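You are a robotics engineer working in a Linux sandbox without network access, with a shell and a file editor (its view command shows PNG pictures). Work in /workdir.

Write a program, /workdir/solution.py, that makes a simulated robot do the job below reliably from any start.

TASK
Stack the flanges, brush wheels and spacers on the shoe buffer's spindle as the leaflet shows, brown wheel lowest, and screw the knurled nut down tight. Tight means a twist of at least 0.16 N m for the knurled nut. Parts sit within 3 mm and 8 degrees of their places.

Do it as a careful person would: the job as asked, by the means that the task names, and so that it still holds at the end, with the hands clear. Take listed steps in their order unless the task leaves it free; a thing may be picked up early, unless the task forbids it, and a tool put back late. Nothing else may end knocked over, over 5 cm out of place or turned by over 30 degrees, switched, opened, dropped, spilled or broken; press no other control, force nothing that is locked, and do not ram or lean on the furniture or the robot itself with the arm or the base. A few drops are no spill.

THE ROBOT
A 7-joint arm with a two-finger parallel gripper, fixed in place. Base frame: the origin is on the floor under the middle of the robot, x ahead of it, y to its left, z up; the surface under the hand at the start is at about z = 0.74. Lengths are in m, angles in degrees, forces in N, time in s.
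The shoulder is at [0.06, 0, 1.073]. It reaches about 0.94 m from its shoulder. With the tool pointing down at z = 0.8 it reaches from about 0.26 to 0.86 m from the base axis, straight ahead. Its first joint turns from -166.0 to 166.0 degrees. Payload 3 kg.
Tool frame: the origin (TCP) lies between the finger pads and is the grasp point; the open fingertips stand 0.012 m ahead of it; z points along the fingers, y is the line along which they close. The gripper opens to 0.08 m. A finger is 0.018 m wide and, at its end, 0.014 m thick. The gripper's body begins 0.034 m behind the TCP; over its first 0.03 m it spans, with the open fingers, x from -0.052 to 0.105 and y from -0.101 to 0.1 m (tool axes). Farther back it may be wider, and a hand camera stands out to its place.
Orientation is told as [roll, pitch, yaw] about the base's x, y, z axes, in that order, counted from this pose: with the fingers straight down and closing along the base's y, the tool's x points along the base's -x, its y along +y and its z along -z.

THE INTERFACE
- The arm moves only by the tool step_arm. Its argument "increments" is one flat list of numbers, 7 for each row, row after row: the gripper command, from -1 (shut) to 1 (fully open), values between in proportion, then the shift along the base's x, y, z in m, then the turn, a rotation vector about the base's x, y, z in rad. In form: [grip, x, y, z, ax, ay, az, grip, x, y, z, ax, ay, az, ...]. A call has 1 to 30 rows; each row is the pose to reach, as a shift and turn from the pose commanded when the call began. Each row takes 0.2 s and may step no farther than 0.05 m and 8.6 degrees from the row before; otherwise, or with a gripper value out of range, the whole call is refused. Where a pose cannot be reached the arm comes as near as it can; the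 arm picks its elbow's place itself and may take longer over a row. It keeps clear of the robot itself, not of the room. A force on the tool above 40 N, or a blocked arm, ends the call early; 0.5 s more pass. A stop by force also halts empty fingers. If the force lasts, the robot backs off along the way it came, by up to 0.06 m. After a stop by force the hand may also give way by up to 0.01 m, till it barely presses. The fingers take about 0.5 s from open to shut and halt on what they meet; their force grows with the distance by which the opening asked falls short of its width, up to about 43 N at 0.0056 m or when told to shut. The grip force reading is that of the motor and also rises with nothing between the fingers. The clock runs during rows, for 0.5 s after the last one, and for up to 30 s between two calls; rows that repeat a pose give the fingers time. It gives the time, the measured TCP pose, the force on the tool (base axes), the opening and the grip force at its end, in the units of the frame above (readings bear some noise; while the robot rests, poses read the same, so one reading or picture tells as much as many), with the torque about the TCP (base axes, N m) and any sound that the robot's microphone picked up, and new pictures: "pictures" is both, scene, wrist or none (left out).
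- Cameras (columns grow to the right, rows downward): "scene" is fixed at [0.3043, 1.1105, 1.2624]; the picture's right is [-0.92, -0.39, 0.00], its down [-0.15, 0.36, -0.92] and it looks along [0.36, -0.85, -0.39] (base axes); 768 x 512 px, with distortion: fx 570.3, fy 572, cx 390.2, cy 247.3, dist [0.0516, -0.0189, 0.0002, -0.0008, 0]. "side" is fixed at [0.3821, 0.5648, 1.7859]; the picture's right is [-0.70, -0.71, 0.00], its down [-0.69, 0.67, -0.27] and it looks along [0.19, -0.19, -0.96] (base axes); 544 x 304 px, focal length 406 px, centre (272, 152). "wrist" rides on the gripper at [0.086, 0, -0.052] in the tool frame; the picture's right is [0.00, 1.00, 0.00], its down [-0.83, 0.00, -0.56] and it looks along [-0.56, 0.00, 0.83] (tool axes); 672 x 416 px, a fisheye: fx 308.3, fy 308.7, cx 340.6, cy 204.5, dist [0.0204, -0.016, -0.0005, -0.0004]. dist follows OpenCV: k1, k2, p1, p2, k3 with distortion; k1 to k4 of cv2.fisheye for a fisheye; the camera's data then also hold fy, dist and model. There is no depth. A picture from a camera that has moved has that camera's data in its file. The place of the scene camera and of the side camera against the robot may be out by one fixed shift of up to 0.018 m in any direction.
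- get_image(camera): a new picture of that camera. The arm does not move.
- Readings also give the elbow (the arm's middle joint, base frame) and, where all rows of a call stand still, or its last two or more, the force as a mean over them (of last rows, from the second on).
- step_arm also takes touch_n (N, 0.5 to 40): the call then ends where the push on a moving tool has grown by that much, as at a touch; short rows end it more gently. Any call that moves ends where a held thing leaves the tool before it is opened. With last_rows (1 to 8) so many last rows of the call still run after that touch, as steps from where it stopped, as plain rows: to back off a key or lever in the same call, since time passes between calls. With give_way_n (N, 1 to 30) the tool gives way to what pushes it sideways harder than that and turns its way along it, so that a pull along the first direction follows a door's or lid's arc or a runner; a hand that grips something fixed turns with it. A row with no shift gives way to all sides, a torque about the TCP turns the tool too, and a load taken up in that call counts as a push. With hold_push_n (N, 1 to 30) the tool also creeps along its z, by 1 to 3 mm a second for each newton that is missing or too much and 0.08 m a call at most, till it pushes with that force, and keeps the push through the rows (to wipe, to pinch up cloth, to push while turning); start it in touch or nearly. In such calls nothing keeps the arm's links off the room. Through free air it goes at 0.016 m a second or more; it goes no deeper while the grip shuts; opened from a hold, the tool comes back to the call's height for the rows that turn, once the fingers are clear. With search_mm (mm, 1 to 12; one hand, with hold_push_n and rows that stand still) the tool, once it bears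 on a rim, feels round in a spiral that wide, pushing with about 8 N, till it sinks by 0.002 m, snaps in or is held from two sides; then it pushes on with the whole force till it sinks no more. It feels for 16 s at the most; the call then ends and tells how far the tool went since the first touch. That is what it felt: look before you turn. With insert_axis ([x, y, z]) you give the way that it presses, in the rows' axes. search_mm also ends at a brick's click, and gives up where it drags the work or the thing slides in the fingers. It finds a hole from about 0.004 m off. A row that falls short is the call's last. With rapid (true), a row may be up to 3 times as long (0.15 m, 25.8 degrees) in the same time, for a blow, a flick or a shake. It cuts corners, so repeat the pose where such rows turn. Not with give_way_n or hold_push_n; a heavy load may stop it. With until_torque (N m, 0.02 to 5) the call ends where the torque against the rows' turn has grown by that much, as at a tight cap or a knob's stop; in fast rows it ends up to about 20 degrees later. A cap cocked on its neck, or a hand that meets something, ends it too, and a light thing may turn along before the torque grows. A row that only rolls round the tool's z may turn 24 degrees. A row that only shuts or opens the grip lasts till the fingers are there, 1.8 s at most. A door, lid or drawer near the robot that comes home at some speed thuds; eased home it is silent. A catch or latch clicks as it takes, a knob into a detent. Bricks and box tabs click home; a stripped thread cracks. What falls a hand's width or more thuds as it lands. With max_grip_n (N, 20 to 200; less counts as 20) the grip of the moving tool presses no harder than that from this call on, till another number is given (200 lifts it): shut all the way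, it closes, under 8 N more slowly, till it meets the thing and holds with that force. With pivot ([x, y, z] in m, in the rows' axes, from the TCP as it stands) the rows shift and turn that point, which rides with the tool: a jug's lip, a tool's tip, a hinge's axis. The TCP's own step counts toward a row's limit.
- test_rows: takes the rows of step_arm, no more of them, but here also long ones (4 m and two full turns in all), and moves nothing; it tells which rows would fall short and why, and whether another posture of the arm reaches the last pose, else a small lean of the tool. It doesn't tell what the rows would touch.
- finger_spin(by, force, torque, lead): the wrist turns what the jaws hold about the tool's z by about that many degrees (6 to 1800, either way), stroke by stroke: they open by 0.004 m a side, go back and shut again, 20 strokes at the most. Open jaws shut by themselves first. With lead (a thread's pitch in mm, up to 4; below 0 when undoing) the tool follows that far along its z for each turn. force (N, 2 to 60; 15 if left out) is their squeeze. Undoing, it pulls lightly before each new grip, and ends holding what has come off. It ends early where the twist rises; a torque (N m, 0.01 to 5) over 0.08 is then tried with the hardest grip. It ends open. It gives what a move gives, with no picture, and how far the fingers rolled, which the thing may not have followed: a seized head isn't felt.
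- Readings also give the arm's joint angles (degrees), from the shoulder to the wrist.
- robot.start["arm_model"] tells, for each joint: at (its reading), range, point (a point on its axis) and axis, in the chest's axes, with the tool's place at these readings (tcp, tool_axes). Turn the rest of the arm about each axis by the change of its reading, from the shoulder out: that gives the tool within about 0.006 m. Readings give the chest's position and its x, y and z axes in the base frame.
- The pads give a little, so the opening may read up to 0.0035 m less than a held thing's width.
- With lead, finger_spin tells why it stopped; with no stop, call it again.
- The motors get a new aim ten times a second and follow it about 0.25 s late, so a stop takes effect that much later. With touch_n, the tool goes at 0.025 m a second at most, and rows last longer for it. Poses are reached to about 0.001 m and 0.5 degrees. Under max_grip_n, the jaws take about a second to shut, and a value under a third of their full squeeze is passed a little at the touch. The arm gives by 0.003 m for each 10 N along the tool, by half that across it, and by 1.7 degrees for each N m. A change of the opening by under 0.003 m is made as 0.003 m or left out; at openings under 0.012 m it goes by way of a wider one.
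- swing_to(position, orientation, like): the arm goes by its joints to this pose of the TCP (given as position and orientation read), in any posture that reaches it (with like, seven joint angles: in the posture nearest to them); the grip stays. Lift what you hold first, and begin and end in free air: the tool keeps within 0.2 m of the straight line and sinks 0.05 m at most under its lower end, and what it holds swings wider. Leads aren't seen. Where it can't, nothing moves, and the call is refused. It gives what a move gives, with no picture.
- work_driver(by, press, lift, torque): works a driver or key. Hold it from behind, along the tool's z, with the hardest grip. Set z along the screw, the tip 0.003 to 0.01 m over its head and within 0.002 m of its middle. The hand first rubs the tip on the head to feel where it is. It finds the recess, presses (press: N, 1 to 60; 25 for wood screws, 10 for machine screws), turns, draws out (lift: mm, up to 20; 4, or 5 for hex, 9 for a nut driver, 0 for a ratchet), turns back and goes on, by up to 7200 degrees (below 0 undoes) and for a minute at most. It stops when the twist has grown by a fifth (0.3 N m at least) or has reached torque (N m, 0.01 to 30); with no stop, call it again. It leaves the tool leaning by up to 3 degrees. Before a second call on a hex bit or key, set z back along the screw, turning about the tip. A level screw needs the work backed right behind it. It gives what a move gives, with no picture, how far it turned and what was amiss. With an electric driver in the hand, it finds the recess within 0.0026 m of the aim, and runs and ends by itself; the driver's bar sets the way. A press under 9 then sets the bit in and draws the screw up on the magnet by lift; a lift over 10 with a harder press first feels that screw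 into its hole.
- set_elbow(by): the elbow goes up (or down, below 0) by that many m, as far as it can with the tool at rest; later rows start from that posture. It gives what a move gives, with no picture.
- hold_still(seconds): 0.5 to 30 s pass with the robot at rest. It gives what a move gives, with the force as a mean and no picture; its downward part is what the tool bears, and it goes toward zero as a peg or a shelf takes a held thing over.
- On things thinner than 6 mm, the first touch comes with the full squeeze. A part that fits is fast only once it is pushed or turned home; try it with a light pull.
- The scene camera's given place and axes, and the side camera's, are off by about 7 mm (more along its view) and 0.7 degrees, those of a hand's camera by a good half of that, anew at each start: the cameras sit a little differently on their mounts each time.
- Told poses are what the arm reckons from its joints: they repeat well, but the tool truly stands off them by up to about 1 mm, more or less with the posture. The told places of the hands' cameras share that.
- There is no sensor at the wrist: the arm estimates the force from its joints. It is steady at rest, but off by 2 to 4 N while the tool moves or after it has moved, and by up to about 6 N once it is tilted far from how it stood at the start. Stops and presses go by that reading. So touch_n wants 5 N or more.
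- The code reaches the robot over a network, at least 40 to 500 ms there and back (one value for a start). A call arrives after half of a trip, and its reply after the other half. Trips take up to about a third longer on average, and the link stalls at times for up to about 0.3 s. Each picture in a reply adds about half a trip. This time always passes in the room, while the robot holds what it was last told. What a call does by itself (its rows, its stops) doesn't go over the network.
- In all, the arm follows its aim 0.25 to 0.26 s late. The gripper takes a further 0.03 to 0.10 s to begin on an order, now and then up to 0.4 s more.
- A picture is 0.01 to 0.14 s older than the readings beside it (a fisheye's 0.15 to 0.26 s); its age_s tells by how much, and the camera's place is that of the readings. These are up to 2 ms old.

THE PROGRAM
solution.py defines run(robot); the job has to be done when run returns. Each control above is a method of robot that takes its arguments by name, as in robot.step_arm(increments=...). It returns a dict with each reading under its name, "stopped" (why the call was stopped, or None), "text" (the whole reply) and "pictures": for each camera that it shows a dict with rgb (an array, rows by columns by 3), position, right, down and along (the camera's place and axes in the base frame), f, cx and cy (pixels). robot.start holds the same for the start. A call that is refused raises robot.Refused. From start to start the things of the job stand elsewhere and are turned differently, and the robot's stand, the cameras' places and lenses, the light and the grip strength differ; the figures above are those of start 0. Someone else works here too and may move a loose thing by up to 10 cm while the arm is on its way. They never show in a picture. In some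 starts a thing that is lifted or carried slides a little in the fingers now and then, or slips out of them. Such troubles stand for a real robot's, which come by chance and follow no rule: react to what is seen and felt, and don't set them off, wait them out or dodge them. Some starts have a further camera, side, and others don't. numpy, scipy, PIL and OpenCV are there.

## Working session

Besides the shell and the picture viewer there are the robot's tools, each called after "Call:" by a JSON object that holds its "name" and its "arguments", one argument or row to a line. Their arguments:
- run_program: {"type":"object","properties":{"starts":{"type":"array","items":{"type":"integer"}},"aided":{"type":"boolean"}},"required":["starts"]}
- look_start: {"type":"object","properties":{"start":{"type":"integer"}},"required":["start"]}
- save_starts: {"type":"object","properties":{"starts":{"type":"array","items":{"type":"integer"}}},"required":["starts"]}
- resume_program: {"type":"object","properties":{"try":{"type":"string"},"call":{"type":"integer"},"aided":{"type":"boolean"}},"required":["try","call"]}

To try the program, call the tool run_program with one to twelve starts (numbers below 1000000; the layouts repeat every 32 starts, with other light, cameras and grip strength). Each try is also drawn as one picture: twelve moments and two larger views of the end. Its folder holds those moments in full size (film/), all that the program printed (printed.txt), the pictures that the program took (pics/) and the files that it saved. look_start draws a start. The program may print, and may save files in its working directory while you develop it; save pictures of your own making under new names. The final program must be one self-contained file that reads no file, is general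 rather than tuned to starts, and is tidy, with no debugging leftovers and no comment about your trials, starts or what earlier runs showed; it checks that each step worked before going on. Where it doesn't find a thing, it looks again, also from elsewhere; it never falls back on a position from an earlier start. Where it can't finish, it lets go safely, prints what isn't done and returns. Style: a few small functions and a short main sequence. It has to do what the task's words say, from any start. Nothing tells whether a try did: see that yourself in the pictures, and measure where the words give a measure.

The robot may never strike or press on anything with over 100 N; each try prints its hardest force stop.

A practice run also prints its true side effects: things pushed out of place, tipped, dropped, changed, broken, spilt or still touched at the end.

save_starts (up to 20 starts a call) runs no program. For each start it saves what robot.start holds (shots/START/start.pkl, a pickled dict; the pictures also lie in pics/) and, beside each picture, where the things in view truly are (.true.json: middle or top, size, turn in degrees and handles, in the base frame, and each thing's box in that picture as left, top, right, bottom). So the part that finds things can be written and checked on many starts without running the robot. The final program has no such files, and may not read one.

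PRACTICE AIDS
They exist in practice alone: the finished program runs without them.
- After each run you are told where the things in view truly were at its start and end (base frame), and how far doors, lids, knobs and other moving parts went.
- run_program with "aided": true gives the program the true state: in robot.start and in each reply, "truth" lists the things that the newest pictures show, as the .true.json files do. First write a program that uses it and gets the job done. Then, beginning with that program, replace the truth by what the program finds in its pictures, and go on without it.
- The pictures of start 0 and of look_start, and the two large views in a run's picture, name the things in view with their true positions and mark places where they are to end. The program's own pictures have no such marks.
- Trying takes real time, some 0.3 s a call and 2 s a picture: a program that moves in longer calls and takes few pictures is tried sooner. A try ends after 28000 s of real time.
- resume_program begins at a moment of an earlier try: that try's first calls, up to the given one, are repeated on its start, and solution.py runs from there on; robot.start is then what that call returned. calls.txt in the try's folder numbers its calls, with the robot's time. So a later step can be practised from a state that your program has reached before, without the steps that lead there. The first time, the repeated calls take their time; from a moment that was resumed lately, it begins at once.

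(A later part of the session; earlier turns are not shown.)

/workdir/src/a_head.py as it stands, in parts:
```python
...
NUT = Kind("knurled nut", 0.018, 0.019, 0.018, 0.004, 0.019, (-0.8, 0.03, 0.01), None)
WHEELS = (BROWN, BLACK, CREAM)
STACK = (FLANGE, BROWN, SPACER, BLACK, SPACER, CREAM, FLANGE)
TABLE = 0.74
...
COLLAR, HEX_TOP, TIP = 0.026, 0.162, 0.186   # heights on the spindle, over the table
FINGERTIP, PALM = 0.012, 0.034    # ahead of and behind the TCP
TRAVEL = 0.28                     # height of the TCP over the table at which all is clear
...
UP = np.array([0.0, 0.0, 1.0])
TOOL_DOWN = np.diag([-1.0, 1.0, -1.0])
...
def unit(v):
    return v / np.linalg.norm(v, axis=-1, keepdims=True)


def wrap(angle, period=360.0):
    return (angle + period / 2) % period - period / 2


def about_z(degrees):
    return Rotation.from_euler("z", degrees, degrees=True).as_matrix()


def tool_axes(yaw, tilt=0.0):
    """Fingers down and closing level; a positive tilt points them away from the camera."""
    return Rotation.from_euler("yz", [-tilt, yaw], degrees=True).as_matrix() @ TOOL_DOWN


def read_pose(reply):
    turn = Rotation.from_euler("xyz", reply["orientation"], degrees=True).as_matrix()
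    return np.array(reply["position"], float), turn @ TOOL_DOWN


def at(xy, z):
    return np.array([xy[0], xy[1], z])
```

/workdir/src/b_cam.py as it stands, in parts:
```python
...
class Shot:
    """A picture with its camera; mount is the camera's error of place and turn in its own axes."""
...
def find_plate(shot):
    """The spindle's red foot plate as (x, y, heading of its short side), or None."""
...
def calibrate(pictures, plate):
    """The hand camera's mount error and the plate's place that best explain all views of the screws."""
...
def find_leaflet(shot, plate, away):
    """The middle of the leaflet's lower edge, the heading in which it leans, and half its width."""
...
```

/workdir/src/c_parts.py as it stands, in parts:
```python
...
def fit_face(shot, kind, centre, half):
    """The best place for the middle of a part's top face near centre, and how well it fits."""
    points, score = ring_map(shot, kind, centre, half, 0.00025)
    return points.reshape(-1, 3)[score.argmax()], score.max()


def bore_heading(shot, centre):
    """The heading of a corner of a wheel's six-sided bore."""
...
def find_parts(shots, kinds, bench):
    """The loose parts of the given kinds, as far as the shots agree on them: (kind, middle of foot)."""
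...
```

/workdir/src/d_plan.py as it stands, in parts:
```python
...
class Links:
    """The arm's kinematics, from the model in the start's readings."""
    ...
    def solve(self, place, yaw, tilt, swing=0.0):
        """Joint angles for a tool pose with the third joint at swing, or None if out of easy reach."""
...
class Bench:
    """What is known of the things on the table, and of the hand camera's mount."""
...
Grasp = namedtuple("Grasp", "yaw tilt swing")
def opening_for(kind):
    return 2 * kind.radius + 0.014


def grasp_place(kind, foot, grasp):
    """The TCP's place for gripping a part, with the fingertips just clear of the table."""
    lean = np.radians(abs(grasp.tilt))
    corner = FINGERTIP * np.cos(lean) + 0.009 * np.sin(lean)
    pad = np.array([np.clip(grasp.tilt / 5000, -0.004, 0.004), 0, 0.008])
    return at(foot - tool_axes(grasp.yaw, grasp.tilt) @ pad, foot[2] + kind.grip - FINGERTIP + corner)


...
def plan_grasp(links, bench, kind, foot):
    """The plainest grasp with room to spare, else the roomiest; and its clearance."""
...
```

```bash
cd /workdir && cat > dev/dbg.py <<'EOF'

import pickle, sys, time
_LOG = dict(n=0, truth={}, arm=None)
_F = open('log.txt', 'w')
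def LOG(*a):
    print(*a, file=_F, flush=True)
def SAY(*a):
    LOG('**', *a); print(*a)
def _names(depth):
    f = sys._getframe(depth); names = []
    while f and f.f_code.co_name != 'run':
        if f.f_code.co_name not in ('note', 'rows', '<module>', '__init__'): names.append(f.f_code.co_name)
        f = f.f_back
    return names
def DBG(a):
    r = a.reply; _LOG['arm'] = a
    if r.get('truth'): _LOG['truth'] = r['truth']
    extra = [l for l in r['text'].split('\n') if l.split(':')[0] not in ('clock','position','orientation','ft_force','ft_torque','gripper_width','grasp_force','joint angles','elbow','chest position','chest axes','mean force',"joints allow a turn about the tool's z of")]
    LOG('  #%d %.0f %s p=%s y=%.1f t=%.1f F=%s Tz=%s w=%.4f g=%.0f q=%s %s' % (_LOG.get('calls', 0), r['clock'], '<'.join(_names(2)[:3]), r['position'], a.yaw, a.tilt, r['ft_force'], r['ft_torque'][2], a.width, r['grasp_force'], [round(v) for v in r['joint angles']], ' | '.join(extra)[:400]))
    _LOG['calls'] = _LOG.get('calls', 0) + 1
def DBGPIC(a, r):
    p = r['pictures']['wrist']
    if r.get('truth'): _LOG['truth'] = r['truth']
    d = dict(p); d['rgb'] = cv2.imencode('.png', np.ascontiguousarray(p['rgb']))[1].tobytes()
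    n = _LOG['n']; _LOG['n'] += 1; b = _LOG.get('bench')
    pickle.dump(dict(picture=d, reply={k: v for k, v in a.reply.items() if k != 'pictures'}, truth=r.get('truth'), where=_names(2), tag=_LOG.get('tag'),
        bench=None if b is None else dict(plate=b.plate, mount=b.mount, leaflet=b.leaflet, seat=b.seat, loose=[(k.name, f) for k, f in b.loose])), open('v%03d.pkl' % n, 'wb'))
    LOG('  #%d PIC' % _LOG.get('calls', 0), n, _names(2)[:3])
    _LOG['calls'] = _LOG.get('calls', 0) + 1
def TRUE(kind, p):
    c = [t for t in _LOG['truth'] if t['name'] == kind.name]
    if not c: return None
    t = min(c, key=lambda t: np.linalg.norm(np.array(t['centre'])[:2] - p[:2]))
    return 'true c=%s z=%s yaw=%s tilt=%s' % (t['centre'], t['foot_top_z'], t['yaw'], t['tilt'])
def LOGPARTS(found, cand):
    for k, f in found:
        LOG('   part', k.name, f.round(4), '%.2f' % max(v for v, kk, ff in cand if ff is f), TRUE(k, f))
    LOG('   rest', ['%s %.2f' % (k.name[:6], v) for v, k, f in sorted(cand, key=lambda c: -c[0]) if not any(f is ff for _, ff in found)][:4])
EOF
cat > src/e_arm.py <<'EOF'

# ---------------------------------------------------------------- moving

class Arm:
    """Moves to poses given as place, yaw and tilt, counted from the latest reading."""

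    def __init__(self, robot):
        self.robot, self.links = robot, Links(robot.start)
        self.opening, self.yaw = 0.08, 0.0
        self.note(robot.start)

    def note(self, reply):
        self.reply = reply
        self.place, self.axes = read_pose(reply)
        self.yaw += wrap(np.degrees(np.arctan2(-self.axes[0, 1], self.axes[1, 1])) - self.yaw)
        self.tilt = np.degrees(np.arcsin(np.clip(-self.axes[2, 0], -1, 1)))
        self.width = reply["gripper_width"]
        DBG(self)  #DBG
        return not reply["stopped"]

    def rows(self, rows, **options):
        grip = self.opening / 0.04 - 1
        return self.note(self.robot.step_arm(increments=[float(v) for r in rows for v in (grip, *r)], **options))

    def go(self, place, yaw, tilt, stride=0.02, **options):
        """Go straight to a pose; False if the move was stopped or fell short."""
        begin = np.r_[self.place, self.yaw, self.tilt]
        way = np.r_[place - self.place, wrap(yaw - self.yaw), tilt - self.tilt]
        count = min(29, int(max(np.linalg.norm(way[:3]) / stride, np.hypot(*way[3:]) / 5)) + 1)
        rows = [np.r_[p[:3] - self.place, Rotation.from_matrix(tool_axes(*p[3:]) @ self.axes.T).as_rotvec()]
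                for p in np.linspace(begin, begin + way, count + 1)[1:]]
        return self.rows(rows + rows[-1:], **options) and np.linalg.norm(self.place - place) < 0.004

    def rise(self):
        if self.place[2] < TABLE + TRAVEL - 0.01:
            self.go(at(self.place, TABLE + TRAVEL), self.yaw, self.tilt)

    def travel(self, place, yaw, tilt=0.0, swing=0.0):
        """Rise, then swing to a pose high over the table, in the posture that the plans reckon with."""
        self.rise()
        q = self.links.solve(place, yaw, tilt, swing)
        if q is None:
            return False
        angles = Rotation.from_matrix(tool_axes(yaw, tilt) @ TOOL_DOWN).as_euler("xyz", degrees=True)
        LOG('   want', np.round(place, 4), round(yaw), tilt, np.degrees(q).round())  #DBG
        reply = self.robot.swing_to(position=place.tolist(), orientation=angles.tolist(), like=np.degrees(q).tolist())
        return self.note(reply)

    def jaws(self, opening, **options):
        self.opening = opening
        self.rows([[0] * 6] * 3, **options)

    def picture(self):
        reply = self.robot.get_image(camera="wrist")
        DBGPIC(self, reply)  #DBG
        return reply["pictures"]["wrist"]
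EOF
cat > src/f_job.py <<'EOF'

# ---------------------------------------------------------------- the job

def look_round(arm, plate):
    """Pictures from three places in front of the spindle and four ways round over it."""
    bearing = arm.links.bearing(plate)
    away = bearing + wrap(plate[2] - bearing, 180)
    base = at(arm.links.points[0], TABLE + 0.33)
    poses = []
    for side in (-0.2, 0.0, 0.2):
        out = at(plate, base[2]) + about_z(away) @ [-0.15, side, 0] - base
        poses.append((base + unit(out) * np.clip(np.linalg.norm(out), 0.4, 0.72), away))
    poses += [(at(plate, TABLE + TRAVEL), bearing + turn) for turn in (-95, -5, 85, 175)]
    return [arm.picture() for place, yaw in poses if arm.travel(place, yaw)], away


def survey(arm):
    plates = [find_plate(Shot(picture)) for picture in arm.robot.start["pictures"].values()]
    plate = next(p for p in plates if p is not None)
    pictures, away = look_round(arm, plate)
    mount, plate = calibrate(pictures, plate)
    bench = Bench(plate)
    bench.mount = mount
    _LOG['bench'] = bench  #DBG
    shots = [Shot(picture, mount) for picture in pictures]
    bench.leaflet = find_leaflet(shots[1], plate, away)
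    LOG('leaflet', bench.leaflet)  #DBG
    bench.loose = find_parts(shots, STACK + (NUT,), bench)
    return bench


def pick(arm, bench, kind):
    foot = next(f for k, f in bench.loose if k == kind)
    grasp, gap = plan_grasp(arm.links, bench, kind, foot)
    SAY('pick', kind.name, foot.round(3), np.round(grasp), round(gap, 3))  #DBG
    arm.jaws(opening_for(kind))
    place = grasp_place(kind, foot, grasp)
    arm.travel(at(place, TABLE + TRAVEL), *grasp)
    arm.go(place + UP * 0.07, grasp.yaw, grasp.tilt)
    shot = Shot(arm.picture(), bench.mount)
    top, score = fit_face(shot, kind, foot + UP * kind.height, 0.008)
    corner = bore_heading(shot, top) if kind in WHEELS else None
    LOG('   near', top.round(4), score, corner, TRUE(kind, top))  #DBG
    foot = at(top, TABLE)
    place = grasp_place(kind, foot, grasp)
    arm.go(place + UP * 0.045, grasp.yaw, grasp.tilt)
    arm.go(place, grasp.yaw, grasp.tilt, touch_n=8)
    top, score = fit_face(Shot(arm.picture(), bench.mount), kind, top, 0.008)
    LOG('   down', top.round(4), score, TRUE(kind, top))  #DBG
    arm.jaws(0.0)
    top, score = fit_face(Shot(arm.picture(), bench.mount), kind, top, 0.008)
    LOG('   shut', top.round(4), score, TRUE(kind, top))  #DBG
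    held = (at(top, TABLE) - arm.place) @ arm.axes
    LOG('   held', held.round(4))  #DBG
    bench.loose = [(k, f) for k, f in bench.loose if np.linalg.norm(f - foot) > 0.015]
    return Grasp(arm.yaw, arm.tilt, grasp.swing), held, corner


def carry_over(arm, bench, kind, grasp, held, corner):
    bearing = arm.links.bearing(bench.plate)
    yaw = bearing + np.clip(wrap(grasp.yaw - arm.links.bearing(arm.place) - 45) + 45, -65, 155)
    if corner is not None:
        yaw += wrap(bench.plate[2] - corner - (yaw - grasp.yaw), 60)
    offset = tool_axes(yaw, grasp.tilt) @ held
    arm.travel(at(bench.plate - offset * [1, 1, 0], TABLE + TRAVEL), yaw, grasp.tilt)
    arm.go(at(bench.plate, TABLE + TIP + 0.01) - offset, yaw, grasp.tilt)
    guess = arm.place + arm.axes @ held + UP * kind.height
    top, score = fit_face(Shot(arm.picture(), bench.mount), kind, guess, 0.008)
    LOG('   over', top.round(4), (top - guess).round(4), score, TRUE(kind, top))  #DBG
    return yaw, offset


def thread_on(arm, bench, kind):
    grasp, held, corner = pick(arm, bench, kind)
    yaw, offset = carry_over(arm, bench, kind, grasp, held, corner)
    place = at(bench.plate, TABLE + bench.seat + 0.001) - offset
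    place[2] = max(place[2], TABLE + TIP - PALM + 0.005)
    if not arm.go(place, yaw, grasp.tilt, stride=0.003, touch_n=10):
        SAY('STUCK', kind.name, arm.place + arm.axes @ held)  #DBG
    arm.picture()
    arm.jaws(0.08)
    arm.go(at(place, TABLE + TIP + 0.035), yaw, grasp.tilt)
    bench.seat += kind.height
    shot = Shot(arm.picture(), bench.mount)
    LOG('   seat', bench.seat, [round(fit_face(shot, kind, at(bench.plate, TABLE + bench.seat + dz), 0.001)[1], 2) for dz in np.arange(-6, 7, 2) / 1000], TRUE(kind, bench.plate))  #DBG


def screw_on(arm, bench):
    grasp, held, corner = pick(arm, bench, NUT)
    yaw, offset = carry_over(arm, bench, NUT, grasp, held, corner)
    arm.go(at(bench.plate, TABLE + TIP - 0.012) - offset, yaw, grasp.tilt, stride=0.001, touch_n=6)
    arm.picture()
    LOG(TRUE(NUT, bench.plate))  #DBG
    if abs(grasp.tilt) < 2:
        for _ in range(8):
            arm.note(arm.robot.finger_spin(by=1800, lead=1.25, torque=0.3))
            arm.picture()
            LOG(TRUE(NUT, bench.plate))  #DBG
            if 'twist' in arm.reply['text']:
                break
    arm.jaws(0.08)
    arm.rise()
    arm.picture()


def run(robot):
    arm = Arm(robot)
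    bench = survey(arm)
    for kind in STACK:
        thread_on(arm, bench, kind)
    screw_on(arm, bench)
EOF
cat > build.sh <<'EOF'
#!/bin/bash
cd /workdir
if [ "$1" = final ]; then cat src/a_head.py src/b_cam.py src/c_parts.py src/d_plan.py src/e_arm.py src/f_job.py | grep -v '#DBG' > solution.py
else cat src/a_head.py dev/dbg.py src/b_cam.py src/c_parts.py src/d_plan.py src/e_arm.py src/f_job.py $1 > solution.py; fi
python3 -m py_compile solution.py && wc -l solution.py
EOF
chmod +x build.sh && ./build.sh
```

```text
637 solution.py
```

Call:
{"name": "run_program", "arguments": {
  "starts": [29],
  "aided": true
}}

```text
start 29: the program ran to its end; ended at 436 s after 171 calls; force stops 0; side effects: none; picture: runs/007_start29/film.png
truly, at the start (base frame, m): brass flange middle [0.747, 0.095, 0.744], turned 25.0 degrees; brown brush wheel middle [0.672, 0.183, 0.758], turned -12.0 degrees; spacer middle [0.505, 0.124, 0.745], turned -160.0 degrees; black brush wheel middle [0.559, 0.395, 0.758], turned -62.0 degrees; spacer middle [0.775, 0.166, 0.745], turned 134.0 degrees; cream wool wheel middle [0.551, 0.252, 0.758], turned -48.0 degrees; brass flange middle [0.739, -0.18, 0.744], turned -24.0 degrees; knurled nut middle [0.418, 0.029, 0.749], turned -76.0 degrees
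truly, at the end (base frame, m): brass flange middle [0.59, 0.07, 0.77], turned 18.0 degrees; brown brush wheel middle [0.59, 0.07, 0.792], turned -29.0 degrees; spacer middle [0.59, 0.07, 0.815], turned -171.0 degrees; black brush wheel middle [0.59, 0.07, 0.838], turned -91.0 degrees; spacer middle [0.59, 0.069, 0.861], turned 128.0 degrees; cream wool wheel middle [0.59, 0.07, 0.884], turned -93.0 degrees; brass flange middle [0.715, -0.096, 0.744], turned -3.0 degrees; knurled nut middle [0.59, 0.07, 0.92], turned 159.0 degrees; leaflet middle [0.914, 0.051, 0.873], turned -90.0 degrees
pick brass flange [0.746 0.096 0.74 ] [38.  0.  0.] 0.015
pick brown brush wheel [0.671 0.185 0.74 ] [47.  0.  0.] 0.031
pick spacer [0.505 0.125 0.74 ] [16.  0.  0.] 0.022
pick black brush wheel [0.557 0.395 0.74 ] [68.  0.  0.] 0.06
pick spacer [0.775 0.167 0.74 ] [23.  0.  0.] 0.016
pick cream wool wheel [0.55  0.253 0.74 ] [57.  0.  0.] 0.111
pick brass flange [ 0.738 -0.178  0.74 ] [15.  0.  0.] 0.076
STUCK brass flange [0.58919037 0.06364687 0.92429876]
pick knurled nut [0.418 0.03  0.74 ] [35.  0.  0.] 0.1
```

```bash
cd /workdir && cut -c1-330 runs/007_start29/log.txt | sed -n '1,75p'
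```

```text
  #0 0  p=[0.4043, -0.0587, 1.2124] y=0.0 t=-0.0 F=[0.0, 0.0, 0.0] Tz=0.0 w=0.0802 g=0 q=[-3, -38, -5, 133, -3, 85, -7] 
   want [ 0.4349 -0.1393  1.07  ] 0 0.0 [-20. -26.   0. 145.  -0.  61. -20.]
  #1 2 travel<look_round<survey p=[0.4346, -0.1388, 1.0699] y=-0.0 t=-0.1 F=[-0.1, 0.2, 0.8] Tz=0.04 w=0.0802 g=0 q=[-20, -26, 0, 145, 0, 61, -20] 
  #2 PIC 0 ['picture', 'look_round', 'survey']
   want [0.4547 0.0644 1.07  ] 0 0.0 [  9. -26.   0. 145.  -0.  61.   9.]
  #3 4 travel<look_round<survey p=[0.4543, 0.0647, 1.0698] y=0.0 t=-0.0 F=[0.2, -0.2, -0.7] Tz=0.2 w=0.0802 g=0 q=[9, -26, 0, 145, 0, 61, 9] 
  #4 PIC 1 ['picture', 'look_round', 'survey']
   want [0.434 0.261 1.07 ] 0 0.0 [ 35. -16.   0. 136.  -0.  60.  35.]
  #5 6 travel<look_round<survey p=[0.434, 0.2596, 1.0695] y=-0.1 t=-0.1 F=[-0.5, -1.1, -1.0] Tz=0.07 w=0.0802 g=0 q=[34, -16, 0, 136, 0, 60, 35] 
  #6 PIC 2 ['picture', 'look_round', 'survey']
   want [0.584 0.061 1.02 ] -88 0.0 [  7.  -0.   0. 127.   0.  54.  95.]
  #7 10 travel<look_round<survey p=[0.5842, 0.0615, 1.0196] y=-88.4 t=0.3 F=[1.0, -0.2, 0.0] Tz=0.02 w=0.0802 g=0 q=[15, 0, -9, 127, 0, 53, 95] 
  #8 PIC 3 ['picture', 'look_round', 'survey']
   want [0.584 0.061 1.02 ] 2 0.0 [  7.  -0.   0. 127.  -0.  54.   5.]
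  #9 13 travel<look_round<survey p=[0.5835, 0.0615, 1.0198] y=1.5 t=-0.2 F=[-1.0, -0.1, -0.3] Tz=0.05 w=0.0802 g=0 q=[15, 0, -8, 127, 0, 54, 5] 
  #10 PIC 4 ['picture', 'look_round', 'survey']
   want [0.584 0.061 1.02 ] 92 0.0 [  7.  -0.   0. 127.  -0.  53. -85.]
  #11 16 travel<look_round<survey p=[0.5839, 0.0611, 1.0199] y=91.7 t=0.1 F=[0.6, -1.0, -0.7] Tz=-0.15 w=0.0802 g=0 q=[14, 0, -7, 127, 0, 53, -85] 
  #12 PIC 5 ['picture', 'look_round', 'survey']
   want [0.584 0.061 1.02 ] 182 0.0 [   7.   -0.    0.  127.    0.   53. -175.]
  #13 19 travel<look_round<survey p=[0.5839, 0.0611, 1.0198] y=181.7 t=-0.0 F=[0.6, 0.1, 0.7] Tz=0.08 w=0.0802 g=0 q=[13, 0, -7, 127, 0, 53, -175] 
  #14 PIC 6 ['picture', 'look_round', 'survey']
calib 7 50 [ 4.000000e-04 -3.000000e-03 -2.600000e-03 -1.460000e-02  4.300000e-03
 -5.500000e-03  5.897000e-01  7.090000e-02  1.803089e+02] 0.16692911042629532
leaflet (array([0.82572092, 0.05493054, 0.74      ]), np.float64(-2.398081733190338e-14), 0.21)
   part black brush wheel [0.5572 0.3947 0.74  ] 0.84 true c=[0.559, 0.395, 0.758] z=[0.74, 0.776] yaw=-62.0 tilt=0
   part spacer [0.5047 0.1247 0.74  ] 0.81 true c=[0.505, 0.124, 0.745] z=[0.74, 0.75] yaw=-160.0 tilt=0
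   part brown brush wheel [0.671  0.1847 0.74  ] 0.76 true c=[0.672, 0.183, 0.758] z=[0.74, 0.776] yaw=-12.0 tilt=0
   part spacer [0.7747 0.1672 0.74  ] 0.69 true c=[0.775, 0.166, 0.745] z=[0.74, 0.75] yaw=134.0 tilt=0
   part brass flange [0.746  0.0959 0.74  ] 0.62 true c=[0.747, 0.095, 0.744] z=[0.74, 0.748] yaw=25.0 tilt=0
   part knurled nut [0.4185 0.0297 0.74  ] 0.60 true c=[0.418, 0.029, 0.749] z=[0.74, 0.759] yaw=-76.0 tilt=0
   part brass flange [ 0.7385 -0.1778  0.74  ] 0.55 true c=[0.739, -0.18, 0.744] z=[0.74, 0.748] yaw=-24.0 tilt=0
   part cream wool wheel [0.5497 0.2534 0.74  ] 0.55 true c=[0.551, 0.252, 0.758] z=[0.74, 0.776] yaw=-48.0 tilt=0
   rest ['knurle 0.33']
** pick brass flange [0.746 0.096 0.74 ] [38.  0.  0.] 0.015
  #15 31 jaws<pick<thread_on p=[0.5839, 0.0611, 1.0198] y=181.6 t=-0.0 F=[0.5, 0.1, 0.8] Tz=0.06 w=0.0581 g=0 q=[13, 0, -7, 127, 0, 53, -175] 
   want [0.746  0.0959 1.02  ] 38 0 [  8.  28.   0.  87.  -0.  65. -30.]
  #16 35 travel<pick<thread_on p=[0.7461, 0.0961, 1.0196] y=38.1 t=-0.1 F=[0.7, -0.1, 0.9] Tz=0.0 w=0.0581 g=0 q=[8, 28, 0, 87, 0, 65, -30] 
  #17 38 go<pick<thread_on p=[0.7453, 0.0963, 0.8242] y=37.7 t=0.3 F=[0.1, -0.3, -0.1] Tz=0.06 w=0.0581 g=0 q=[8, 43, 0, 93, 0, 44, -30] 
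  #18 PIC 7 ['picture', 'pick', 'thread_on']
   near [0.7457 0.0959 0.748 ] 0.7138701296847607 None true c=[0.747, 0.095, 0.744] z=[0.74, 0.748] yaw=25.0 tilt=0
  #19 39 go<pick<thread_on p=[0.7459, 0.0958, 0.7989] y=38.2 t=-0.2 F=[0.1, 0.1, 0.4] Tz=0.14 w=0.0581 g=0 q=[8, 46, 0, 91, 0, 43, -30] 
  #20 42 go<pick<thread_on p=[0.7463, 0.0959, 0.7541] y=37.7 t=-0.2 F=[-0.4, -0.3, -0.2] Tz=0.15 w=0.0581 g=0 q=[8, 51, 0, 89, 0, 40, -30] 
  #21 PIC 8 ['picture', 'pick', 'thread_on']
   down [0.7455 0.0957 0.748 ] 0.5677817474141029 true c=[0.747, 0.095, 0.744] z=[0.74, 0.748] yaw=25.0 tilt=0
  #22 44 jaws<pick<thread_on p=[0.7463, 0.0959, 0.7542] y=37.7 t=-0.2 F=[-0.4, -0.5, -0.2] Tz=0.15 w=0.0429 g=36 q=[8, 51, 0, 89, 0, 40, -30] 
  #23 PIC 9 ['picture', 'pick', 'thread_on']
   shut [0.7452 0.0957 0.748 ] 0.5213816816510813 true c=[0.746, 0.095, 0.744] z=[0.74, 0.748] yaw=25.0 tilt=0
   held [0.0009 0.0005 0.0142]
  #24 48 go<rise<travel p=[0.7456, 0.0957, 1.0201] y=37.7 t=-0.2 F=[0.7, -0.9, -1.0] Tz=0.06 w=0.0429 g=35 q=[7, 28, 1, 87, 0, 65, -30] 
   want [0.5908 0.0712 1.02  ] 37 -0.20000000000000004 [  8.   1.   0. 125.  -0.  54. -30.]
  #25 50 travel<carry_over<thread_on p=[0.5902, 0.0719, 1.0206] y=37.7 t=-0.1 F=[-0.3, -0.9, -0.6] Tz=-0.11 w=0.0429 g=36 q=[7, 1, 1, 125, 0, 54, -30] 
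  #26 51 go<carry_over<thread_on p=[0.5913, 0.0708, 0.9496] y=37.2 t=-0.2 F=[0.1, 0.1, -0.4] Tz=0.03 w=0.0429 g=36 q=[6, 7, 1, 129, 0, 44, -29] 
  #27 PIC 10 ['picture', 'carry_over', 'thread_on']
   over [0.59   0.0708 0.9434] [-0.0002  0.0003  0.    ] 0.4927900465496562 true c=[0.591, 0.07, 0.939] z=[0.935, 0.943] yaw=28.0 tilt=0
  #28 56 go<thread_on p=[0.5902, 0.0709, 0.8973] y=37.2 t=-0.2 F=[-0.5, -0.2, 0.1] Tz=0.05 w=0.0429 g=35 q=[6, 13, 1, 130, -1, 37, -29] 
  #29 PIC 11 ['picture', 'thread_on']
  #30 58 jaws<thread_on p=[0.5903, 0.0709, 0.8974] y=37.2 t=-0.2 F=[-0.6, -0.2, 1.0] Tz=0.05 w=0.0798 g=0 q=[6, 13, 1, 130, -1, 37, -29] heard: thud
  #31 59 go<thread_on p=[0.591, 0.0713, 0.9608] y=37.2 t=-0.1 F=[0.5, -1.0, 0.8] Tz=-0.07 w=0.0798 g=0 q=[6, 6, 1, 128, 0, 46, -29] 
  #32 PIC 12 ['picture', 'thread_on']
   seat 0.034 [np.float64(0.5), np.float64(0.55), np.float64(0.58), np.float64(0.6), np.float64(0.61), np.float64(0.57), np.float64(0.45)] true c=[0.59, 0.07, 0.77] z=[0.766, 0.774] yaw=18.0 tilt=0
** pick brown brush wheel [0.671 0.185 0.74 ] [47.  0.  0.] 0.031
  #33 61 jaws<pick<thread_on p=[0.591, 0.0714, 0.9608] y=37.2 t=-0.2 F=[0.5, -1.0, 0.8] Tz=-0.07 w=0.0699 g=0 q=[6, 6, 1, 128, 0, 46, -29] 
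  #34 62 go<rise<travel p=[0.5907, 0.0713, 1.0193] y=37.2 t=-0.1 F=[-0.3, -1.0, 0.1] Tz=-0.02 w=0.0699 g=0 q=[6, 1, 1, 125, 0, 54, -29] 
   want [0.671  0.1847 1.02  ] 47 0 [ 17.  18.   0. 102.  -0.  60. -30.]
  #35 65 travel<pick<thread_on p=[0.6707, 0.1835, 1.0199] y=46.6 t=-0.0 F=[0.6, -0.6, -0.5] Tz=0.05 w=0.0699 g=0 q=[16, 18, 1, 102, 0, 60, -30] 
  #36 68 go<pick<thread_on p=[0.6713, 0.1861, 0.8408] y=47.1 t=-0.0 F=[0.4, -0.4, 0.0] Tz=0.05 w=0.0699 g=0 q=[16, 33, 1, 107, -2, 39, -29] 
  #37 PIC 13 ['picture', 'pick', 'thread_on']
   near [0.671  0.1834 0.776 ] 0.7372986959776361 18.839993 true c=[0.672, 0.183, 0.758] z=[0.74, 0.776] yaw=-12.0 tilt=0
  #38 70 go<pick<thread_on p=[0.6713, 0.1831, 0.8164] y=46.6 t=-0.0 F=[-0.4, 0.7, 0.3] Tz=0.12 w=0.0699 g=0 q=[15, 36, 2, 107, -1, 37, -29] 
  #39 72 go<pick<thread_on p=[0.6702, 0.1833, 0.7709] y=47.1 t=-0.1 F=[0.0, 0.0, 0.5] Tz=0.2 w=0.0699 g=0 q=[16, 41, 1, 106, -2, 33, -29] 
  #40 PIC 14 ['picture', 'pick', 'thread_on']
   down [0.671  0.1834 0.776 ] 0.4492110584754424 true c=[0.672, 0.183, 0.758] z=[0.74, 0.776] yaw=-12.0 tilt=0
  #41 74 jaws<pick<thread_on p=[0.6702, 0.1834, 0.771] y=47.1 t=-0.1 F=[0.0, 0.1, 0.5] Tz=0.2 w=0.0562 g=36 q=[16, 41, 1, 106, -2, 33, -29] 
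  #42 PIC 15 ['picture', 'pick', 'thread_on']
```

```bash
cd /workdir && cut -c1-480 runs/007_start29/log.txt | tail -n 64
```

```text
  #129 215 go<rise<travel p=[0.5894, 0.0703, 1.0197] y=15.9 t=-0.4 F=[0.7, -0.1, 0.3] Tz=0.04 w=0.0574 g=0 q=[7, 1, 1, 125, 0, 54, -8] 
   want [ 0.7385 -0.1778  1.02  ] 15 0 [-15.  30.   0.  84.  -0.  66. -30.]
  #130 217 travel<pick<thread_on p=[0.739, -0.1779, 1.0207] y=15.2 t=-0.1 F=[-0.8, 0.0, 0.3] Tz=-0.06 w=0.0574 g=0 q=[-14, 30, 0, 84, 0, 67, -30] 
  #131 220 go<pick<thread_on p=[0.7382, -0.1773, 0.8238] y=15.2 t=-0.1 F=[-0.3, -1.4, 0.2] Tz=0.02 w=0.0574 g=0 q=[-14, 45, 0, 90, 0, 46, -30] 
  #132 PIC 43 ['picture', 'pick', 'thread_on']
   near [ 0.7385 -0.1788  0.748 ] 0.7652633943331679 None true c=[0.739, -0.18, 0.744] z=[0.74, 0.748] yaw=-24.0 tilt=0
  #133 222 go<pick<thread_on p=[0.7382, -0.1788, 0.7983] y=15.7 t=0.2 F=[-0.3, -1.1, 0.3] Tz=-0.05 w=0.0574 g=0 q=[-14, 47, 0, 89, 0, 43, -30] 
  #134 224 go<pick<thread_on p=[0.7385, -0.1787, 0.7537] y=15.2 t=-0.0 F=[-0.5, -1.0, 0.4] Tz=0.02 w=0.0574 g=0 q=[-14, 53, 0, 87, 0, 41, -30] 
  #135 PIC 44 ['picture', 'pick', 'thread_on']
   down [ 0.7382 -0.1788  0.748 ] 0.5243253315268777 true c=[0.739, -0.18, 0.744] z=[0.74, 0.748] yaw=-24.0 tilt=0
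  #136 226 jaws<pick<thread_on p=[0.7385, -0.1786, 0.7537] y=15.2 t=-0.0 F=[-0.6, -0.6, 0.6] Tz=0.01 w=0.0429 g=36 q=[-14, 53, 0, 87, 0, 41, -30] 
  #137 PIC 45 ['picture', 'pick', 'thread_on']
   shut [ 0.738  -0.1778  0.748 ] 0.489003316001149 true c=[0.738, -0.179, 0.744] z=[0.74, 0.748] yaw=-24.0 tilt=0
   held [0.0003 0.0009 0.0137]
  #138 230 go<rise<travel p=[0.7384, -0.1792, 1.0203] y=15.2 t=-0.0 F=[-0.8, -1.4, -0.9] Tz=0.11 w=0.0429 g=36 q=[-14, 30, 0, 84, 0, 66, -30] 
   want [0.5905 0.0704 1.02  ] 38 -0.0 [  8.   1.   0. 125.  -0.  54. -30.]
  #139 231 travel<carry_over<thread_on p=[0.7162, -0.092, 1.0305] y=21.9 t=0.6 F=[2.2, 5.2, 4.2] Tz=0.1 w=0.0000 g=28 q=[-10, 22, 2, 95, -1, 63, -30] heard: thud | stopped: the held thing left the tool; the commanded pose is now the measured one
  #140 235 go<carry_over<thread_on p=[0.5897, 0.0608, 0.9462] y=37.0 t=-0.4 F=[-1.7, -1.7, -0.5] Tz=0.08 w=0.0000 g=28 q=[-3, 8, 9, 129, -2, 44, -29] 
  #141 PIC 46 ['picture', 'carry_over', 'thread_on']
   over [0.5968 0.0693 0.9405] [0.008 0.008 0.   ] 0.08647585918994431 true c=[0.59, 0.07, 0.77] z=[0.766, 0.774] yaw=18.0 tilt=0
  #142 237 go<thread_on p=[0.59, 0.0632, 0.938] y=37.0 t=-0.3 F=[0.1, -1.4, 0.8] Tz=0.19 w=0.0000 g=27 q=[-2, 8, 9, 129, -3, 42, -28] stopped in row 6: the force on the tool changed by as much as was asked; the commanded pose now lies on the row's line, as far along as the tool got
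** STUCK brass flange [0.58919037 0.06364687 0.92429876]
  #143 PIC 47 ['picture', 'thread_on']
  #144 239 jaws<thread_on p=[0.59, 0.0632, 0.938] y=36.9 t=-0.3 F=[0.1, -1.4, -0.1] Tz=0.17 w=0.0802 g=0 q=[-2, 8, 9, 129, -3, 42, -28] 
  #145 240 go<thread_on p=[0.5907, 0.0705, 0.9613] y=37.8 t=-0.0 F=[0.8, 0.1, -0.6] Tz=0.23 w=0.0802 g=0 q=[-2, 6, 10, 128, -1, 46, -29] 
  #146 PIC 48 ['picture', 'thread_on']
   seat 0.17 [np.float64(0.02), np.float64(0.03), np.float64(0.05), np.float64(0.03), np.float64(0.03), np.float64(0.03), np.float64(0.0)] true c=[0.59, 0.07, 0.77] z=[0.766, 0.774] yaw=18.0 tilt=0
** pick knurled nut [0.418 0.03  0.74 ] [35.  0.  0.] 0.1
  #147 242 jaws<pick<screw_on p=[0.5906, 0.0705, 0.9611] y=37.8 t=-0.0 F=[0.8, 0.0, -0.5] Tz=0.23 w=0.0502 g=0 q=[-2, 6, 10, 128, -1, 46, -29] 
  #148 243 go<rise<travel p=[0.5905, 0.0704, 1.02] y=37.8 t=-0.0 F=[-0.1, -1.0, 0.3] Tz=0.02 w=0.0502 g=0 q=[-2, 1, 10, 125, 0, 54, -30] 
   want [0.4185 0.0297 1.02  ] 35 0 [  5. -30.   0. 156.  -0.  54. -30.]
  #149 245 travel<pick<screw_on p=[0.4185, 0.0295, 1.0205] y=34.9 t=0.2 F=[0.5, -0.1, 0.8] Tz=-0.22 w=0.0502 g=0 q=[5, -30, 0, 156, 0, 54, -30] 
  #150 248 go<pick<screw_on p=[0.4184, 0.0303, 0.8284] y=34.5 t=-0.3 F=[0.2, -0.1, 0.4] Tz=-0.03 w=0.0502 g=0 q=[5, 2, 0, 163, 0, 15, -30] 
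  #151 PIC 49 ['picture', 'pick', 'screw_on']
   near [0.4177 0.0297 0.759 ] 0.5073187381412905 None true c=[0.418, 0.029, 0.749] z=[0.74, 0.759] yaw=-76.0 tilt=0
  #152 249 go<pick<screw_on p=[0.4176, 0.0287, 0.8044] y=34.9 t=0.1 F=[0.2, -0.6, 0.3] Tz=0.07 w=0.0502 g=0 q=[4, 8, 0, 162, 1, 10, -31] 
  #153 252 go<pick<screw_on p=[0.4182, 0.0299, 0.7592] y=34.9 t=0.1 F=[-0.9, -0.9, 0.6] Tz=0.43 w=0.0502 g=0 q=[4, 18, 0, 160, 1, 2, -31] 
  #154 PIC 50 ['picture', 'pick', 'screw_on']
   down [0.4177 0.0297 0.759 ] 0.41416358843203677 true c=[0.418, 0.029, 0.749] z=[0.74, 0.759] yaw=-76.0 tilt=0
  #155 254 jaws<pick<screw_on p=[0.4182, 0.0299, 0.7593] y=34.9 t=0.1 F=[-0.8, -0.9, 0.7] Tz=0.42 w=0.0350 g=36 q=[4, 18, 0, 160, 1, 2, -31] 
  #156 PIC 51 ['picture', 'pick', 'screw_on']
   shut [0.4175 0.0299 0.759 ] 0.3281140852129406 true c=[0.418, 0.03, 0.75] z=[0.74, 0.759] yaw=-76.0 tilt=0
   held [0.0006 0.0004 0.0193]
  #157 258 go<rise<travel p=[0.4177, 0.0306, 1.0203] y=34.5 t=0.1 F=[-0.3, -0.2, -0.7] Tz=-0.01 w=0.0350 g=36 q=[6, -30, -1, 156, -1, 54, -29] 
   want [0.5904 0.071  1.02  ] 38 0.10000000000000002 [  8.   1.   0. 125.   0.  54. -30.]
  #158 259 travel<carry_over<screw_on p=[0.5906, 0.071, 1.0205] y=37.7 t=0.1 F=[-0.1, 0.0, 0.3] Tz=0.16 w=0.0350 g=36 q=[8, 1, 0, 125, 0, 54, -30] 
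  #159 261 go<carry_over<screw_on p=[0.5896, 0.0707, 0.9548] y=37.7 t=0.1 F=[0.2, 0.1, -0.8] Tz=-0.01 w=0.0350 g=36 q=[7, 6, 0, 129, 0, 44, -30] 
  #160 PIC 52 ['picture', 'carry_over', 'screw_on']
   over [0.5897 0.0711 0.9545] [0.0008 0.0005 0.    ] 0.40662275104375567 true c=[0.59, 0.07, 0.945] z=[0.936, 0.955] yaw=-73.0 tilt=0
  #161 265 go<screw_on p=[0.5904, 0.0709, 0.9435] y=37.7 t=-0.0 F=[0.2, -0.9, -0.5] Tz=0.01 w=0.0350 g=36 q=[7, 8, 0, 129, 0, 43, -30] stopped in row 15: the force on the tool changed by as much as was asked; the commanded pose now lies on the row's line, as far along as the tool got
  #162 PIC 53 ['picture', 'screw_on']
true c=[0.591, 0.07, 0.934] z=[0.924, 0.943] yaw=-73.0 tilt=0
  #163 331 screw_on p=[0.5899, 0.0704, 0.94] y=-92.7 t=-0.3 F=[0.9, -0.2, 0.0] Tz=0.13 w=0.0540 g=0 q=[12, 8, -5, 130, 1, 41, 100] fingers rolled: 1030.0 | strokes: 7
  #164 PIC 54 ['picture', 'screw_on']
true c=[0.59, 0.07, 0.925] z=[0.915, 0.934] yaw=-23.0 tilt=0
  #165 394 screw_on p=[0.5899, 0.0699, 0.938] y=-93.3 t=-0.7 F=[-0.4, -0.6, -0.7] Tz=-0.03 w=0.0536 g=0 q=[11, 8, -4, 130, 2, 42, 100] fingers rolled: 900.0 | strokes: 6
  #166 PIC 55 ['picture', 'screw_on']
true c=[0.59, 0.07, 0.922] z=[0.912, 0.931] yaw=155.0 tilt=0
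  #167 432 screw_on p=[0.5897, 0.0709, 0.9375] y=-50.4 t=-0.5 F=[-0.4, -0.7, -0.7] Tz=0.09 w=0.0532 g=0 q=[8, 8, -1, 130, 1, 42, 57] fingers rolled: 326.0 | strokes: 4 | stopped: the twist at the wrist rose to the torque asked for
  #168 PIC 56 ['picture', 'screw_on']
true c=[0.59, 0.07, 0.92] z=[0.911, 0.93] yaw=159.0 tilt=0
  #169 434 jaws<screw_on p=[0.5897, 0.0709, 0.9375] y=-50.4 t=-0.5 F=[-0.4, -0.7, -0.7] Tz=0.09 w=0.0802 g=0 q=[8, 8, -1, 130, 1, 42, 57] 
  #170 436 go<rise<screw_on p=[0.5891, 0.0706, 1.0194] y=-50.4 t=-0.5 F=[-0.2, -0.1, -0.3] Tz=-0.03 w=0.0802 g=0 q=[8, 1, -1, 125, 0, 54, 58] 
  #171 PIC 57 ['picture', 'screw_on']
```

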